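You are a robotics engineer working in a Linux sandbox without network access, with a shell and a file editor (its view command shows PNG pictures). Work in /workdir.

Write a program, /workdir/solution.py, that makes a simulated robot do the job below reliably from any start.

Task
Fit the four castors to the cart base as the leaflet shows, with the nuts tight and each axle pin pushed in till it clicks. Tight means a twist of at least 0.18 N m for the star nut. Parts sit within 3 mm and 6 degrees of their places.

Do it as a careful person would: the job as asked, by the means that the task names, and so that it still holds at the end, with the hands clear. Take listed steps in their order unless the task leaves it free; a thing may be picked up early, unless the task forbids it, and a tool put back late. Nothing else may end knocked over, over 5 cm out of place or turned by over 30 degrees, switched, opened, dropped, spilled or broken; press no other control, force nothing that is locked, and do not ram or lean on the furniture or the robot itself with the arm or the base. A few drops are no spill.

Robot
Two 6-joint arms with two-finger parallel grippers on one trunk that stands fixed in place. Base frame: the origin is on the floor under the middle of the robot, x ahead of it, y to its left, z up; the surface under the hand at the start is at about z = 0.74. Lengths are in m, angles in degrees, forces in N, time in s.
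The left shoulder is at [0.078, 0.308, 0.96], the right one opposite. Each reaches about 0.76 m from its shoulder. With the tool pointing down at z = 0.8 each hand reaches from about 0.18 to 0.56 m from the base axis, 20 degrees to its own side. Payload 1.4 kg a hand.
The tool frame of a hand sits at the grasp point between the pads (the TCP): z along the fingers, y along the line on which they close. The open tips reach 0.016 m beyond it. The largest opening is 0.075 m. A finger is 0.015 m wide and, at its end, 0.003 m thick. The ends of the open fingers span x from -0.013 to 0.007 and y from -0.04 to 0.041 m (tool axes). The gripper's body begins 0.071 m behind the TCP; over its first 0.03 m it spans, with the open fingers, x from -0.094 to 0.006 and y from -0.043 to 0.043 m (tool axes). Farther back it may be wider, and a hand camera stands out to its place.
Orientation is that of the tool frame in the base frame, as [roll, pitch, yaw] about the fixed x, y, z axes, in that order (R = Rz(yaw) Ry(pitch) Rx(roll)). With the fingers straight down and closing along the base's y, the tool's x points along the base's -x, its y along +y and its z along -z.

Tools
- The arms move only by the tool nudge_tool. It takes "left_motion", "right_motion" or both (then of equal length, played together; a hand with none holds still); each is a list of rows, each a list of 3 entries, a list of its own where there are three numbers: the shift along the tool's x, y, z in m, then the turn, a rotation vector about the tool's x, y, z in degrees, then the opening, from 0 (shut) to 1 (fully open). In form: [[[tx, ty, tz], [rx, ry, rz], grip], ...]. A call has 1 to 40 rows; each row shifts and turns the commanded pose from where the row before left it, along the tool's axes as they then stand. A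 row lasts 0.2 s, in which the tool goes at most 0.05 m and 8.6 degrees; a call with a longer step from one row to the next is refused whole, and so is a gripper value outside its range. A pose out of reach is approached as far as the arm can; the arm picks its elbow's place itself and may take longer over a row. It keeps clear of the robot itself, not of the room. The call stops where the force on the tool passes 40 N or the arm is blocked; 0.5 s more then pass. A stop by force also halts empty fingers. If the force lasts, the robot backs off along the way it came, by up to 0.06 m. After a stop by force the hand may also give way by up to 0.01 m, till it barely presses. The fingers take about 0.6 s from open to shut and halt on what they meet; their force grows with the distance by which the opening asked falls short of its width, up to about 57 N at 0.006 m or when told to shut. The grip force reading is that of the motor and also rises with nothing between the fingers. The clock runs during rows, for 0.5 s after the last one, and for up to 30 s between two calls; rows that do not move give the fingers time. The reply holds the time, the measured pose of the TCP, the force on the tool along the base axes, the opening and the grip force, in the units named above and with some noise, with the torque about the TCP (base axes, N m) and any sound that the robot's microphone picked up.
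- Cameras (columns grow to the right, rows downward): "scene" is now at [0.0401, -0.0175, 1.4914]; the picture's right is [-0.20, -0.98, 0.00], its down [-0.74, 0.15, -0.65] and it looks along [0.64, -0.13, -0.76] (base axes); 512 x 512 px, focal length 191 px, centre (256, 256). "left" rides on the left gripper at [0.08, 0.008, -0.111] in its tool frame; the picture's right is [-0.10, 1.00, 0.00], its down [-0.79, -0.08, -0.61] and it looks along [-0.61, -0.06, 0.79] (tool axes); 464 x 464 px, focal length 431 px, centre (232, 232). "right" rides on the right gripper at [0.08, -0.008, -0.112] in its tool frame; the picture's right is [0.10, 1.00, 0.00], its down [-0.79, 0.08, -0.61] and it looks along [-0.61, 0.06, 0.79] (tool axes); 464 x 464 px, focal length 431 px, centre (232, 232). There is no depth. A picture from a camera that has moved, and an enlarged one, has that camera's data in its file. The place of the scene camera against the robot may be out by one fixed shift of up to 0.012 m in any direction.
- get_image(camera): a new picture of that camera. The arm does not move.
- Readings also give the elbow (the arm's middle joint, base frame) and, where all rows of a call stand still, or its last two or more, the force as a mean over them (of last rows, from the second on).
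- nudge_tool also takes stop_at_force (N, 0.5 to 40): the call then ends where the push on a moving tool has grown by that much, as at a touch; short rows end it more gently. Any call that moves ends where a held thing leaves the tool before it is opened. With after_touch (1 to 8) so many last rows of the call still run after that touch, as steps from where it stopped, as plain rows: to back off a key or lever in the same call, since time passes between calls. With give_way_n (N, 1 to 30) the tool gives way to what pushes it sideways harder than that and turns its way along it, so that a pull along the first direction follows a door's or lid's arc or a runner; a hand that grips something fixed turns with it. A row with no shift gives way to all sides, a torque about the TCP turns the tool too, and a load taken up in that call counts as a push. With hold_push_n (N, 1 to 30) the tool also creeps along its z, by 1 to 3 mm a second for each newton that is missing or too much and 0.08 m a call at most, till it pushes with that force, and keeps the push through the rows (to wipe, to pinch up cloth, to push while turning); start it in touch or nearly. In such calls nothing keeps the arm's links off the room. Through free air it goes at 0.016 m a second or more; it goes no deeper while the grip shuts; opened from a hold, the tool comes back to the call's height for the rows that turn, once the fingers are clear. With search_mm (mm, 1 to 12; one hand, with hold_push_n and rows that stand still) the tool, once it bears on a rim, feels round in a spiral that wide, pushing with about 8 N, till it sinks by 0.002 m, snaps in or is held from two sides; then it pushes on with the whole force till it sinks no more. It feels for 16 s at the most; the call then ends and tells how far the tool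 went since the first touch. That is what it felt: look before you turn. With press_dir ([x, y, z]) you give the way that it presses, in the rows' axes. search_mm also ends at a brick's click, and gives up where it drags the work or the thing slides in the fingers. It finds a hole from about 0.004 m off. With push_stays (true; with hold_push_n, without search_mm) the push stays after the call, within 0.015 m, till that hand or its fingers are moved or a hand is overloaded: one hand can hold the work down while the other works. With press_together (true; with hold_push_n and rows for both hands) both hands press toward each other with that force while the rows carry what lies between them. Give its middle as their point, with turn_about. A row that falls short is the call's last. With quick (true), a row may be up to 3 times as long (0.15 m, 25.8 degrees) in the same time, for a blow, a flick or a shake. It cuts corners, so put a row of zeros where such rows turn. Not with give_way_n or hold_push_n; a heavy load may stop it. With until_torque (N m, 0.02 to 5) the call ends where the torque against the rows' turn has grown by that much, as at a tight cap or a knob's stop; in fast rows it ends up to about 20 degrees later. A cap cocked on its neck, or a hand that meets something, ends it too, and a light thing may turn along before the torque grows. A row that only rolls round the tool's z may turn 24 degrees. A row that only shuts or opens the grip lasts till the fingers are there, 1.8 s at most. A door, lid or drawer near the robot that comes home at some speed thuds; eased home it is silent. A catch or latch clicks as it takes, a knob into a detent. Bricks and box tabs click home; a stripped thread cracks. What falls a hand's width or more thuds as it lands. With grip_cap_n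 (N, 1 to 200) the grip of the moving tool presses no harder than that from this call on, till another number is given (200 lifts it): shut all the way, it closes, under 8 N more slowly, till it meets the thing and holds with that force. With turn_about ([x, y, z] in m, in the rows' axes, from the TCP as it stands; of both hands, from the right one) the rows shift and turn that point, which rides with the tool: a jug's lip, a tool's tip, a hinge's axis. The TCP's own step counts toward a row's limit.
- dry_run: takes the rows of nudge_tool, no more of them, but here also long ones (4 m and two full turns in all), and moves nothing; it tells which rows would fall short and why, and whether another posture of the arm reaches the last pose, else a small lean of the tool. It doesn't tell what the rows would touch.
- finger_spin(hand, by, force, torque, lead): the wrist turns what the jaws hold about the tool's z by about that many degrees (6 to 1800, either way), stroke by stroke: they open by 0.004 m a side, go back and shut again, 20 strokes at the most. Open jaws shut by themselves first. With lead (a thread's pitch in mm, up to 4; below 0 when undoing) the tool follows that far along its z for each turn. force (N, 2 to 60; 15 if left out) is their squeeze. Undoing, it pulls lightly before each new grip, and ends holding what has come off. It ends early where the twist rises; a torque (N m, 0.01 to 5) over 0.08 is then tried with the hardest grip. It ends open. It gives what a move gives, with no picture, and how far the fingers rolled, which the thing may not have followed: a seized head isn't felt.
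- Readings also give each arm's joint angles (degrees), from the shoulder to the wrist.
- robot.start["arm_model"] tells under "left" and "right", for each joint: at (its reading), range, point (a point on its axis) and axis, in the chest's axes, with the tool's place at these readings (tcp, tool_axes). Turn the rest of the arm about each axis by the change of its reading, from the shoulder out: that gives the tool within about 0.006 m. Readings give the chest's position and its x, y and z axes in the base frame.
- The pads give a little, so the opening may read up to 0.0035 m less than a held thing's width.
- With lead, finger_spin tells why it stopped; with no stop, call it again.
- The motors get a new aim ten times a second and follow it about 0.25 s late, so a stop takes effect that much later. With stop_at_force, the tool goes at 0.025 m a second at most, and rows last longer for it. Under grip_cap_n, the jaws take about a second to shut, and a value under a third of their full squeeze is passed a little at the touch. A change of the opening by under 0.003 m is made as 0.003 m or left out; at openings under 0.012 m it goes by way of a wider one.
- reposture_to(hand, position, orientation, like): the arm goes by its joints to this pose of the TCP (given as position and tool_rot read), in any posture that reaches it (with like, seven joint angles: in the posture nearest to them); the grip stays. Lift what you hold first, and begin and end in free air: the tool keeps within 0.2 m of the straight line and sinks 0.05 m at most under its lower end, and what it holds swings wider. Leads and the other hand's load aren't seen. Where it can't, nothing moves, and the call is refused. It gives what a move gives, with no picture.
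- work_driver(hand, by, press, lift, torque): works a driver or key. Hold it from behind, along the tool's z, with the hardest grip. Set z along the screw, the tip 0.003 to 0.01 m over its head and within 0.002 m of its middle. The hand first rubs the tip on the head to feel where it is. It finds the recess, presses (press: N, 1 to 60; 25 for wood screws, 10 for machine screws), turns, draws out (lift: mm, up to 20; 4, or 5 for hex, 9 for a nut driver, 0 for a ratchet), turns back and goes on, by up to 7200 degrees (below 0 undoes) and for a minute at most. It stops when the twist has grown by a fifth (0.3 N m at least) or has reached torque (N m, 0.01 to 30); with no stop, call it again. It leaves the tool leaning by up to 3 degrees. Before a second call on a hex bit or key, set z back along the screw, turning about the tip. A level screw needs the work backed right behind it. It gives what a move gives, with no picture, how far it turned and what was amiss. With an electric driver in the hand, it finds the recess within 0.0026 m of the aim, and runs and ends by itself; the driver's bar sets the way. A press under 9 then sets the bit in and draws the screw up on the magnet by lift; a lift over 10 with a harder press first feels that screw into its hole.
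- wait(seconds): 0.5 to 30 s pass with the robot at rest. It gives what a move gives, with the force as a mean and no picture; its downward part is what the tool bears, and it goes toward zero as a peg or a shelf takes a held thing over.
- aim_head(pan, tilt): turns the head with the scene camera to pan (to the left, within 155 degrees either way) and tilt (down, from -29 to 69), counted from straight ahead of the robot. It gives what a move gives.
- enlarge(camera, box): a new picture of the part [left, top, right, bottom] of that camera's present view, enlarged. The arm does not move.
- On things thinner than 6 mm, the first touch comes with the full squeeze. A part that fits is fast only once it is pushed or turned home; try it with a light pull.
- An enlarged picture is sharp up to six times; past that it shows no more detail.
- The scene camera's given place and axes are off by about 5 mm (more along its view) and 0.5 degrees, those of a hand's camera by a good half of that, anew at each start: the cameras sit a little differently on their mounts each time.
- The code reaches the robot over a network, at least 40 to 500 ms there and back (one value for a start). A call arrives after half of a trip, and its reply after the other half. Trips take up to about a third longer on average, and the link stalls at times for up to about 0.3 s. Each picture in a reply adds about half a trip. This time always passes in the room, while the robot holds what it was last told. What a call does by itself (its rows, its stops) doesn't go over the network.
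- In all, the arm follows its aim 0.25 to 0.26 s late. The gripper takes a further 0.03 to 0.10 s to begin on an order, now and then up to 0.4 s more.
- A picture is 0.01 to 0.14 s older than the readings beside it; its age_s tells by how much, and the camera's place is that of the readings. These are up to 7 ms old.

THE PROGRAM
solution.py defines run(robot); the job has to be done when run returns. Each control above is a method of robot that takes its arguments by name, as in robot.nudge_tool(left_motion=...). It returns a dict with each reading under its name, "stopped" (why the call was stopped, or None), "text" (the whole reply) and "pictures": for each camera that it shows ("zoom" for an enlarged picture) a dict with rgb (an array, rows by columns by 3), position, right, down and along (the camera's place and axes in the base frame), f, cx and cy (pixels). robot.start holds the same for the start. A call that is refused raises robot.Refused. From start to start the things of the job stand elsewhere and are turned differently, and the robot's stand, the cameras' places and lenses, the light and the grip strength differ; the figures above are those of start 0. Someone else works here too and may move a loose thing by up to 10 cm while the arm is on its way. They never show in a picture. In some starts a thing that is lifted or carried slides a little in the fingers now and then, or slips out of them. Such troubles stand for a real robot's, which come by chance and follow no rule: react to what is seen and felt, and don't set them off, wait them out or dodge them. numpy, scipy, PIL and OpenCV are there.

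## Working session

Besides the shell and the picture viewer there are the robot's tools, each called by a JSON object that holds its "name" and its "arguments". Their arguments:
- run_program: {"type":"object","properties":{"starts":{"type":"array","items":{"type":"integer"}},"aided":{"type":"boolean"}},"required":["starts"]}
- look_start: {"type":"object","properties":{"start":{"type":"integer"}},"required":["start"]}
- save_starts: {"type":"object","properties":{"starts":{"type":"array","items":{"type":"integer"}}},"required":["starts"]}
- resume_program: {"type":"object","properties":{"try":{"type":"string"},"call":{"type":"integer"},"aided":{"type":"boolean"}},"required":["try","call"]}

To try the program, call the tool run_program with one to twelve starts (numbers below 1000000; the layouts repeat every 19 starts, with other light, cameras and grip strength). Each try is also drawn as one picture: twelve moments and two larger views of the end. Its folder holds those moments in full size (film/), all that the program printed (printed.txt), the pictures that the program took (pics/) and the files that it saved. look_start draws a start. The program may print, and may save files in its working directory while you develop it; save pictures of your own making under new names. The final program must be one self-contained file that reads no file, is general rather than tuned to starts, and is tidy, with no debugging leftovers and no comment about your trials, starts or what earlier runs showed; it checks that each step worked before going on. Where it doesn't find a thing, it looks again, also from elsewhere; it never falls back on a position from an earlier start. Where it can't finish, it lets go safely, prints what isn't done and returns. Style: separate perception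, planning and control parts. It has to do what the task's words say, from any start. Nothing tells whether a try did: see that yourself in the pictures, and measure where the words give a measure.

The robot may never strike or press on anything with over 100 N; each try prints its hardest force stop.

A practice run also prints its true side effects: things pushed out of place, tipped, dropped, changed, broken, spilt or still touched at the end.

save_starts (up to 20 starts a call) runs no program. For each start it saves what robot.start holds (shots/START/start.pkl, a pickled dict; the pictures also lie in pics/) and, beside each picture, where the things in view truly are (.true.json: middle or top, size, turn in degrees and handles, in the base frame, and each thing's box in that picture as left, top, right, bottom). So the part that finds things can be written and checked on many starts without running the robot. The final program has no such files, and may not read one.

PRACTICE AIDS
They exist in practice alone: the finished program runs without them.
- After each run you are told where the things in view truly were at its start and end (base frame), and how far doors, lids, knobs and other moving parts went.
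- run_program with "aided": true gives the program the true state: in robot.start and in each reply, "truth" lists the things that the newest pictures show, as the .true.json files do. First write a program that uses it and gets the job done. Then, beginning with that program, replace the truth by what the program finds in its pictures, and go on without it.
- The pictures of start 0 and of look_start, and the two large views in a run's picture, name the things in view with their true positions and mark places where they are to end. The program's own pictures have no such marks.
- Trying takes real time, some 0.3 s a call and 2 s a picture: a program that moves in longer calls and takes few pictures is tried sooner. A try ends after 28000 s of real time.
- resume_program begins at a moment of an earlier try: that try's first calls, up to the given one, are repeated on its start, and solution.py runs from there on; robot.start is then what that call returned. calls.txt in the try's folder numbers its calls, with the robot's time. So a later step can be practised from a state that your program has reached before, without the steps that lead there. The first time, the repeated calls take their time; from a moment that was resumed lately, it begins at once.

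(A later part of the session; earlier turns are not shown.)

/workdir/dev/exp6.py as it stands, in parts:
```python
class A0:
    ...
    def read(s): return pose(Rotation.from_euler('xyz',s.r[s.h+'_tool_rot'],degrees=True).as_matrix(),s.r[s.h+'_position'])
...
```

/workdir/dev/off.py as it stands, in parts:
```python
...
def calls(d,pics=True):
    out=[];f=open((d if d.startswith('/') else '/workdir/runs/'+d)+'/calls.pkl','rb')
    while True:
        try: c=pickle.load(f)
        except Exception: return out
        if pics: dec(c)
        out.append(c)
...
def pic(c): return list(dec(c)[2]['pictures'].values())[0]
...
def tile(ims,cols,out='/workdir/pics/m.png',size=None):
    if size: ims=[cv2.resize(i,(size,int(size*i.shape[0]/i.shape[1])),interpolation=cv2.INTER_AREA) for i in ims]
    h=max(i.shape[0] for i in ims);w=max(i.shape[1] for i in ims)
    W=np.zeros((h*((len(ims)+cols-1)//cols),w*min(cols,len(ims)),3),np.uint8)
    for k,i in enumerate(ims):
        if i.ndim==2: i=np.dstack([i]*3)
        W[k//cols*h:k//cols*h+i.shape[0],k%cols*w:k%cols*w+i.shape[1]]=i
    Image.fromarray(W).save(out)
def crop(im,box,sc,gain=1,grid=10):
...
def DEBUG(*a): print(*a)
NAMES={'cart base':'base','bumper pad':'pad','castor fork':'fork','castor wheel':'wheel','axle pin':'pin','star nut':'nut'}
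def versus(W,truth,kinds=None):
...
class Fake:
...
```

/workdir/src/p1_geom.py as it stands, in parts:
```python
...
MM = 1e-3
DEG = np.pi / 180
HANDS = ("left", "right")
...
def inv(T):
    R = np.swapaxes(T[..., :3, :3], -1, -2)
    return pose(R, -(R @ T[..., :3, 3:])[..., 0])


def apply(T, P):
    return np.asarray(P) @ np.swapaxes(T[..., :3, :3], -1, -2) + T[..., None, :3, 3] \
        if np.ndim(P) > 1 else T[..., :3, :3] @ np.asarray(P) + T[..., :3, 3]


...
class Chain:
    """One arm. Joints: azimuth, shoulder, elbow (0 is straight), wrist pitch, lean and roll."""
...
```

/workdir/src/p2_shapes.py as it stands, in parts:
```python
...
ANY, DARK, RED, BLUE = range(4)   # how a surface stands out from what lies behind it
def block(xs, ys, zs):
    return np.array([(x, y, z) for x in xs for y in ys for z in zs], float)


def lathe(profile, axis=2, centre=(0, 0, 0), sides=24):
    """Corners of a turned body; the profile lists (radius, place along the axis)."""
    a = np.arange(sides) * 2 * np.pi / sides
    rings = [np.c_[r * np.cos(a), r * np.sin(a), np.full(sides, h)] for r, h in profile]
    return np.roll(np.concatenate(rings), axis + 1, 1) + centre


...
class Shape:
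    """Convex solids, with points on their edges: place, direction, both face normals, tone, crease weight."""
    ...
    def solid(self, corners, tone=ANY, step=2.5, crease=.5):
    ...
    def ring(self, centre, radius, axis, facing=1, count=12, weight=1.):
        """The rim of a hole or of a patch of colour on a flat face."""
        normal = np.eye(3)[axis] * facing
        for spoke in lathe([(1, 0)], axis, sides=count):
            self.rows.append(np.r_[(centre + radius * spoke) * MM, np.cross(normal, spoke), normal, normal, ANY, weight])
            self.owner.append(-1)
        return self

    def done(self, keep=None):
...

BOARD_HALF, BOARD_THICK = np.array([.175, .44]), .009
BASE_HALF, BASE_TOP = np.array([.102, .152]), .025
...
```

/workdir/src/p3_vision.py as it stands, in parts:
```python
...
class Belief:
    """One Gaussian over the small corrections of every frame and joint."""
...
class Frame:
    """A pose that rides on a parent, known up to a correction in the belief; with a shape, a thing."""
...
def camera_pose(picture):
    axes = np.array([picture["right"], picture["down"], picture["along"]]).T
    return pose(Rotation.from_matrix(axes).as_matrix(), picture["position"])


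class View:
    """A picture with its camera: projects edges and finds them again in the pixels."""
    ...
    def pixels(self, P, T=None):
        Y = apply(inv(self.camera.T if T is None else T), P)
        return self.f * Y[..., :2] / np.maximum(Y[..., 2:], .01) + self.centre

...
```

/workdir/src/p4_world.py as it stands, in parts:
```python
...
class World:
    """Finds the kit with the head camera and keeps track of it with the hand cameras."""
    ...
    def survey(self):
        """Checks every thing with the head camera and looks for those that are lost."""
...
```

View /workdir/pics/m.png

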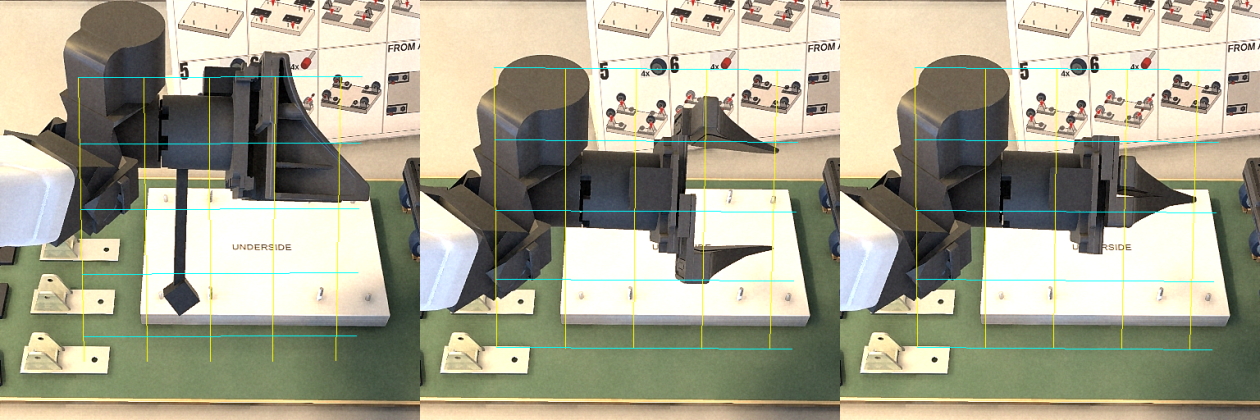

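```bash
cd /workdir
python3 - <<'E'
s=open('/workdir/src/p2_shapes.py').read()
i=s.index('BOARD_HALF, BOARD_THICK')
s=s[:i]+'''BOARD_HALF, BOARD_THICK = np.array([.1764, .4415]), .009
BASE_HALF, BASE_TOP = np.array([.102, .152]), .0255
STUD, PEG = np.array([78, 67]), np.array([78, 127])
STUD_TOP, PEG_TOP = 49, 37
PAD_THICK, PLATE_THICK = 8, 3.8
FORK_HOLES, AXLE = (-35, 25), np.array([25, 0, 35])
CHEEK, CATCH = 14.1, 17.3
PIN_HEAD, PIN_SHAFT = 13.4, 27.4


def bevelled(x, y, bottom, top, bevel):
    return np.r_[block((-x, x), (-y, y), (bottom + bevel, top - bevel)),
                 block((bevel - x, x - bevel), (bevel - y, y - bevel), (bottom, top))]


def board_shape():
    x, y = BOARD_HALF / MM
    return (Shape().solid(block((-x, x), (-y, y), (-9, -4)), step=10, crease=0)
            .solid(block((5.5 - x, x - 5.5), (5.5 - y, y - 5.5), (-.5, 0)), step=10, crease=1)
            .done(lambda P: np.abs(P[:, 2] + .3) > .25))


def base_shape():
    top = BASE_TOP / MM
    shape = Shape().solid(bevelled(*BASE_HALF / MM, 0, top, 1), step=6, crease=0)
    for corner in block((1, -1), (1, -1), (0,)):
        for place, height, tip in ((STUD, STUD_TOP, 1.75), (PEG, PEG_TOP, 2.25)):
            shape.solid(lathe([(2.9, top), (2.9, height - 2), (tip, height)], 2, np.r_[place, 0] * corner, 16), step=2, crease=0)
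    return shape.done()


def pad_shape():
    shape = Shape().solid(bevelled(52, 25, 0, PAD_THICK, .75), DARK, 3, 0)
    for x in (-30, 30):
        shape.ring((x, 0, PAD_THICK), 3.75, 2)
    return shape.done()


def fork_shape():
    shape = Shape().solid(block((-52, 52), (-18, 18), (0, PLATE_THICK)))
    cheek = [(25 + side * half, z) for side in (1, -1) for half, z in ((22.5, PLATE_THICK), (22.5, 5.5), (9.6, 43.9))]
    for side in (1, -1):
        shape.solid([(x, side * y, z) for x, z in cheek for y in (10.9, CHEEK)], step=3)
    shape.ring(AXLE + (0, CHEEK, 0), 3.1, 1, 1, 8).ring(AXLE + (0, -10.9, 0), 3.1, 1, 1, 8).ring(AXLE + (0, 10.9, 0), 3.1, 1, -1, 8)
    shape.solid(lathe([(6.8, -CHEEK), (6.8, -CATCH)], 1, AXLE, 16), DARK, crease=0)
    for x in (10.3, 39.6):
        shape.solid(block((x - 1.5, x + 1.5), (-11, 11), (PLATE_THICK, 10.3)), None)
    for x in FORK_HOLES:
        shape.ring((x, 0, PLATE_THICK), 3.3, 2)
    return shape.done()


def nut_shape():
    shape = Shape().solid(lathe([(11.9, 6), (11.9, 16)]), DARK, 1.5, .3).solid(lathe([(8, 0), (8, 6)]), DARK, 2, 0)
    for lobe in lathe([(9.5, 0)], sides=6):
        shape.solid(lathe([(4.5, 6), (4.5, 16)], 2, lobe, 12), DARK, 1.5, .3)
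    return shape.ring((0, 0, 16), 3.2, 2, 1, 10).ring((0, 0, 0), 3.2, 2, -1, 10).done()


def wheel_shape():
    shape = Shape().solid(lathe([(24.9, -10), (26.9, -6.9), (26.9, 6.9), (24.9, 10)], 1, sides=40), BLUE, 3, 0)
    for side in (1, -1):
        shape.ring((0, 10 * side, 0), 19, 1, side, 36).ring((0, 10 * side, 0), 3.8, 1, side, 10)
    return shape.done()


def pin_shape():
    return (Shape().solid(lathe([(7.05, -PIN_HEAD), (7.05, 0)], 0), RED, 1.5, 0)
            .solid(lathe([(2.95, 0), (2.95, 23.5), (1.5, PIN_SHAFT)], 0, sides=16), step=2, crease=0).done())


def cradle_shape():
    return Shape().solid(block((-22, 22), (-14, 14), (0, 8)), None).done()


def rest_shape():
    return (Shape().solid(block((-14, -8), (-9, 9), (0, 7)), None)
            .solid(block((11, 23), (-7, 7), (0, 11)), None)
            .solid(block((11, 23), (4, 7), (11, 15)), None).solid(block((11, 23), (-7, -4), (11, 15)), None).done())


FINGER = np.array([   # z, x of the straight edge, x of the flared edge, inner face, outer face
    (16, 6.7, -3.85, 0, 2.7), (14, 6.6, -5.7, .2, 2.9), (6, 6.6, -14.9, .1, 4.7), (-7, 6, -26.3, .8, 7.3),
    (-24, 6.9, -41, 1.8, 12.8), (-38, 6.6, -60, 2, 21), (-48, 6.6, -96, 3, 28), (-71, 6.6, -98, 3, 28)])


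def finger_shape(side):
    shape = Shape()
    for rows in (FINGER[:4], FINGER[3:6], FINGER[5:]):
        corners = [(x, side * y, z) for z, front, back, inner, outer in rows
                   for x, y in ((front, inner), (front, outer), (back, inner), (back, inner + 2))]
        shape.solid(corners, DARK, 1.5, 0)
    return shape.done(lambda P: P[:, 2] > -23)


SHAPES = dict(board=board_shape(), base=base_shape(), pad=pad_shape(), fork=fork_shape(), nut=nut_shape(),
              wheel=wheel_shape(), pin=pin_shape(), cradle=cradle_shape(), rest=rest_shape())
'''
open('/workdir/src/p2_shapes.py','w').write(s)
E
cat > /tmp/s.py <<'E'
exec(open('/workdir/dev/off.py').read())
for d in sys.argv[1:]:
    C=calls('008_start'+d,False);F=Fake(C);F.queue=[C[4]]
    W=World(F,{h:Chain(F.start,h) for h in HANDS});t=time.time()
    DEBUG=lambda k,v:print(d,k,v) if k=='nut' else 0
    W.survey()
    print(d,'%.0fs'%(time.time()-t),'lost',[p.kind for p in W.parts if p.lost],'nuts',[(apply(inv(W.board.T),p.middle).round(3).tolist(),round(np.arccos(p.T[2,2])/DEG)) for p in W.parts if p.kind=='nut' and not p.lost])
    W.robot=None;W.wide=None
    pickle.dump({'base':W.base.T,'board':W.board.T,'parts':[(p.kind,p.T,p.lost) for p in W.parts]},open(f'/tmp/w{d}.pkl','wb'))
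E
export OMP_NUM_THREADS=1; (python3 /tmp/s.py 0 1 2 7 9 11 & python3 /tmp/s.py 12 13 14 16 18 29 42; wait) 2>&1 | grep -v "^$"
```

```text
0 nut [np.float64(0.73), np.float64(0.73), np.float64(0.74), np.float64(0.68), np.float64(0.73), np.float64(0.74), np.float64(0.73), np.float64(0.71), np.float64(0.46), np.float64(0.39), np.float64(0.57), np.float64(0.46), np.float64(0.33), np.float64(0.46), np.float64(0.58), np.float64(0.27), np.float64(0.32), np.float64(0.47)]
0 7s lost [] nuts [([0.025, -0.381, 0.008], 0), ([0.042, -0.467, -0.001], 0), ([-0.05, -0.39, 0.008], 0), ([0.186, -0.244, 0.003], 43)]
1 nut [np.float64(0.72), np.float64(0.7), np.float64(0.71), np.float64(0.71), np.float64(0.63), np.float64(0.67), np.float64(0.69), np.float64(0.69), np.float64(0.64), np.float64(0.47), np.float64(0.63), np.float64(0.53), np.float64(0.32), np.float64(0.49), np.float64(0.29), np.float64(0.47), np.float64(0.25), np.float64(0.38)]
1 7s lost [] nuts [([-0.023, -0.466, -0.001], 0), ([0.114, -0.343, 0.008], 0), ([0.004, -0.376, 0.008], 0), ([-0.14, -0.351, 0.008], 0)]
2 nut [np.float64(0.71), np.float64(0.71), np.float64(0.7), np.float64(0.5), np.float64(0.7), np.float64(0.44), np.float64(0.35), np.float64(0.64), np.float64(0.49), np.float64(0.59), np.float64(0.37), np.float64(0.31), np.float64(0.3), np.float64(0.61), np.float64(0.39), np.float64(0.39), np.float64(0.62), np.float64(0.34)]
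2 7s lost ['fork'] nuts [([0.003, -0.471, -0.001], 0), ([-0.084, -0.433, 0.009], 2), ([-0.152, -0.449, -0.001], 9), ([0.283, -0.153, 0.004], 42)]
7 nut [np.float64(0.76), np.float64(0.7), np.float64(0.7), np.float64(0.69), np.float64(0.66), np.float64(0.68), np.float64(0.67), np.float64(0.76), np.float64(0.41), np.float64(0.69), np.float64(0.47), np.float64(0.67), np.float64(0.66), np.float64(0.45), np.float64(0.31), np.float64(0.41), np.float64(0.59), np.float64(0.28)]
7 8s lost [] nuts [([-0.126, -0.485, -0.001], 0), ([0.018, -0.419, 0.008], 0), ([0.147, -0.363, 0.008], 0), ([-0.177, -0.46, -0.001], 0)]
9 nut [np.float64(0.7), np.float64(0.7), np.float64(0.72), np.float64(0.71), np.float64(0.7), np.float64(0.7), np.float64(0.68), np.float64(0.66), np.float64(0.45), np.float64(0.46), np.float64(0.47), np.float64(0.44), np.float64(0.44), np.float64(0.47), np.float64(0.43), np.float64(0.46), np.float64(0.46), np.float64(0.31)]
9 7s lost [] nuts [([-0.113, -0.451, -0.002], 10), ([-0.164, -0.45, -0.002], 10), ([-0.099, -0.365, 0.008], 0), ([0.19, -0.351, -0.003], 16)]
Traceback (most recent call last):
  File "/tmp/s.py", line 3, in <module>
    C=calls('008_start'+d,False);F=Fake(C);F.queue=[C[4]]
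  File "<string>", line 8, in calls
FileNotFoundError: [Errno 2] No such file or directory: '/workdir/runs/008_start11/calls.pkl'
12 nut [np.float64(0.71), np.float64(0.74), np.float64(0.73), np.float64(0.7), np.float64(0.7), np.float64(0.55), np.float64(0.67), np.float64(0.39), np.float64(0.7), np.float64(0.43), np.float64(0.66), np.float64(0.4), np.float64(0.42), np.float64(0.45), np.float64(0.39), np.float64(0.41), np.float64(0.4), np.float64(0.27)]
12 7s lost [] nuts [([0.168, -0.386, 0.01], 2), ([-0.095, -0.398, 0.008], 0), ([-0.055, -0.352, 0.008], 0), ([0.038, -0.302, 0.011], 58)]
13 nut [np.float64(0.68), np.float64(0.69), np.float64(0.69), np.float64(0.71), np.float64(0.66), np.float64(0.66), np.float64(0.45), np.float64(0.49), np.float64(0.4), np.float64(0.44), np.float64(0.43), np.float64(0.43), np.float64(0.29), np.float64(0.28), np.float64(0.44), np.float64(0.6), np.float64(0.29), np.float64(0.33)]
13 8s lost [] nuts [([0.222, -0.33, -0.001], 0), ([-0.111, -0.426, 0.008], 0), ([-0.079, -0.242, 0.008], 0), ([-0.185, -0.43, 0.002], 46)]
14 nut [np.float64(0.71), np.float64(0.71), np.float64(0.71), np.float64(0.66), np.float64(0.72), np.float64(0.71), np.float64(0.69), np.float64(0.64), np.float64(0.63), np.float64(0.4), np.float64(0.4), np.float64(0.47), np.float64(0.39), np.float64(0.42), np.float64(0.29), np.float64(0.48), np.float64(0.36), np.float64(0.34)]
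14 8s lost [] nuts [([0.112, -0.349, 0.008], 0), ([-0.103, -0.477, -0.001], 0), ([-0.02, -0.396, 0.008], 0), ([0.04, -0.304, 0.01], 59)]
16 nut [np.float64(0.68), np.float64(0.65), np.float64(0.64), np.float64(0.66), np.float64(0.64), np.float64(0.41), np.float64(0.61), np.float64(0.63), np.float64(0.4), np.float64(0.64), np.float64(0.36), np.float64(0.43), np.float64(0.3), np.float64(0.35), np.float64(0.43), np.float64(0.36), np.float64(0.43), np.float64(0.3)]
16 8s lost [] nuts [([0.135, -0.351, 0.008], 0), ([-0.168, -0.474, -0.001], 0), ([-0.105, -0.343, 0.008], 0), ([0.039, -0.302, 0.011], 60)]
18 nut [np.float64(0.75), np.float64(0.75), np.float64(0.75), np.float64(0.75), np.float64(0.75), np.float64(0.37), np.float64(0.46), np.float64(0.58), np.float64(0.49), np.float64(0.65), np.float64(0.66), np.float64(0.67), np.float64(0.39), np.float64(0.38), np.float64(0.44), np.float64(0.29), np.float64(0.44), np.float64(0.56)]
18 7s lost [] nuts [([-0.005, -0.426, 0.008], 2), ([0.227, -0.307, -0.001], 0), ([-0.105, -0.377, 0.008], 0), ([-0.186, -0.338, 0.002], 53)]
29 nut [np.float64(0.51), np.float64(0.74), np.float64(0.75), np.float64(0.76), np.float64(0.66), np.float64(0.74), np.float64(0.73), np.float64(0.67), np.float64(0.67), np.float64(0.64), np.float64(0.47), np.float64(0.73), np.float64(0.4), np.float64(0.39), np.float64(0.36), np.float64(0.5), np.float64(0.62), np.float64(0.36)]
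29 7s lost ['fork'] nuts [([-0.127, -0.432, 0.009], 2), ([0.189, -0.395, -0.003], 10), ([-0.038, -0.451, -0.001], 8), ([0.007, -0.358, 0.008], 0)]
42 nut [np.float64(0.73), np.float64(0.74), np.float64(0.69), np.float64(0.69), np.float64(0.68), np.float64(0.67), np.float64(0.48), np.float64(0.61), np.float64(0.62), np.float64(0.39), np.float64(0.44), np.float64(0.45), np.float64(0.37), np.float64(0.44), np.float64(0.37), np.float64(0.37), np.float64(0.41), np.float64(0.23)]
42 7s lost [] nuts [([0.229, -0.273, -0.001], 0), ([-0.05, -0.452, -0.002], 9), ([-0.167, -0.478, -0.001], 0), ([-0.15, -0.409, 0.008], 0)]
```

```bash
cd /workdir && cat > /tmp/a.py <<'E'
exec(open('/workdir/dev/off.py').read())
ims=[]
for d in '0 1 2 7 9 12 13 14 16 18 29 42'.split():
    C=calls('008_start'+d,False);T={}
    for c in C[:9]:
        for t in c[2].get('truth',[]):
            if t['name']=='star nut': T[tuple(t['centre'][:2])]=t
    print(d,[(t['centre'],t['tilt']) for t in T.values()])
    p=pic(C[8]);B=Belief();v=View(p,Frame(B).put(camera_pose(p),None,0))
    for t in T.values():
        if t['tilt']>20:
            u,w=v.pixels(np.array(t['centre'])).astype(int)
            if 32<u<480 and 32<w<480: ims.append(crop(p['rgb'],(u-32,w-32,u+32,w+32),3,2.,1000))
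            else: print('  outside',u,w)
tile(ims,5)
E
python3 /tmp/a.py
```

```text
0 [([0.465, -0.471, 0.757], 0), ([0.539, -0.462, 0.757], 0)]
1 [([0.375, -0.432, 0.757], 0), ([0.518, -0.456, 0.757], 0)]
2 [([0.434, -0.364, 0.757], 0), ([0.52, -0.401, 0.748], 0), ([0.365, -0.38, 0.749], 10)]
7 [([0.388, -0.459, 0.748], 0), ([0.338, -0.434, 0.748], 0)]
9 [([0.416, -0.395, 0.757], 0), ([0.4, -0.479, 0.749], 11)]
12 [([0.421, -0.429, 0.757], 0), ([0.328, -0.46, 0.751], 53)]
  outside 383 481
13 [([0.331, -0.458, 0.752], 62), ([0.404, -0.456, 0.757], 0)]
14 [([0.411, -0.504, 0.748], 0), ([0.537, -0.483, 0.751], 53)]
16 [([0.41, -0.323, 0.757], 0), ([0.347, -0.454, 0.748], 0)]
18 [([0.51, -0.404, 0.757], 0), ([0.331, -0.317, 0.751], 53)]
29 [([0.476, -0.381, 0.749], 10), ([0.521, -0.288, 0.757], 0), ([0.388, -0.363, 0.757], 0)]
42 [([0.349, -0.508, 0.748], 0), ([0.365, -0.44, 0.757], 0)]
```

View /workdir/pics/m.png

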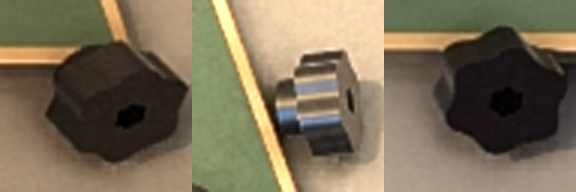

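```bash
cd /workdir && cat > /tmp/a.py <<'E'
exec(open('/workdir/dev/off.py').read())
ims=[]
for d,k in (('14',8),('2',8),('16',8),('2',6),('29',6),('2',7)):
    C=calls('008_start'+d,False);ims.append(pic(C[k])['rgb'])
tile(ims,3,size=380)
E
python3 /tmp/a.py
```

```text
(no output)
```

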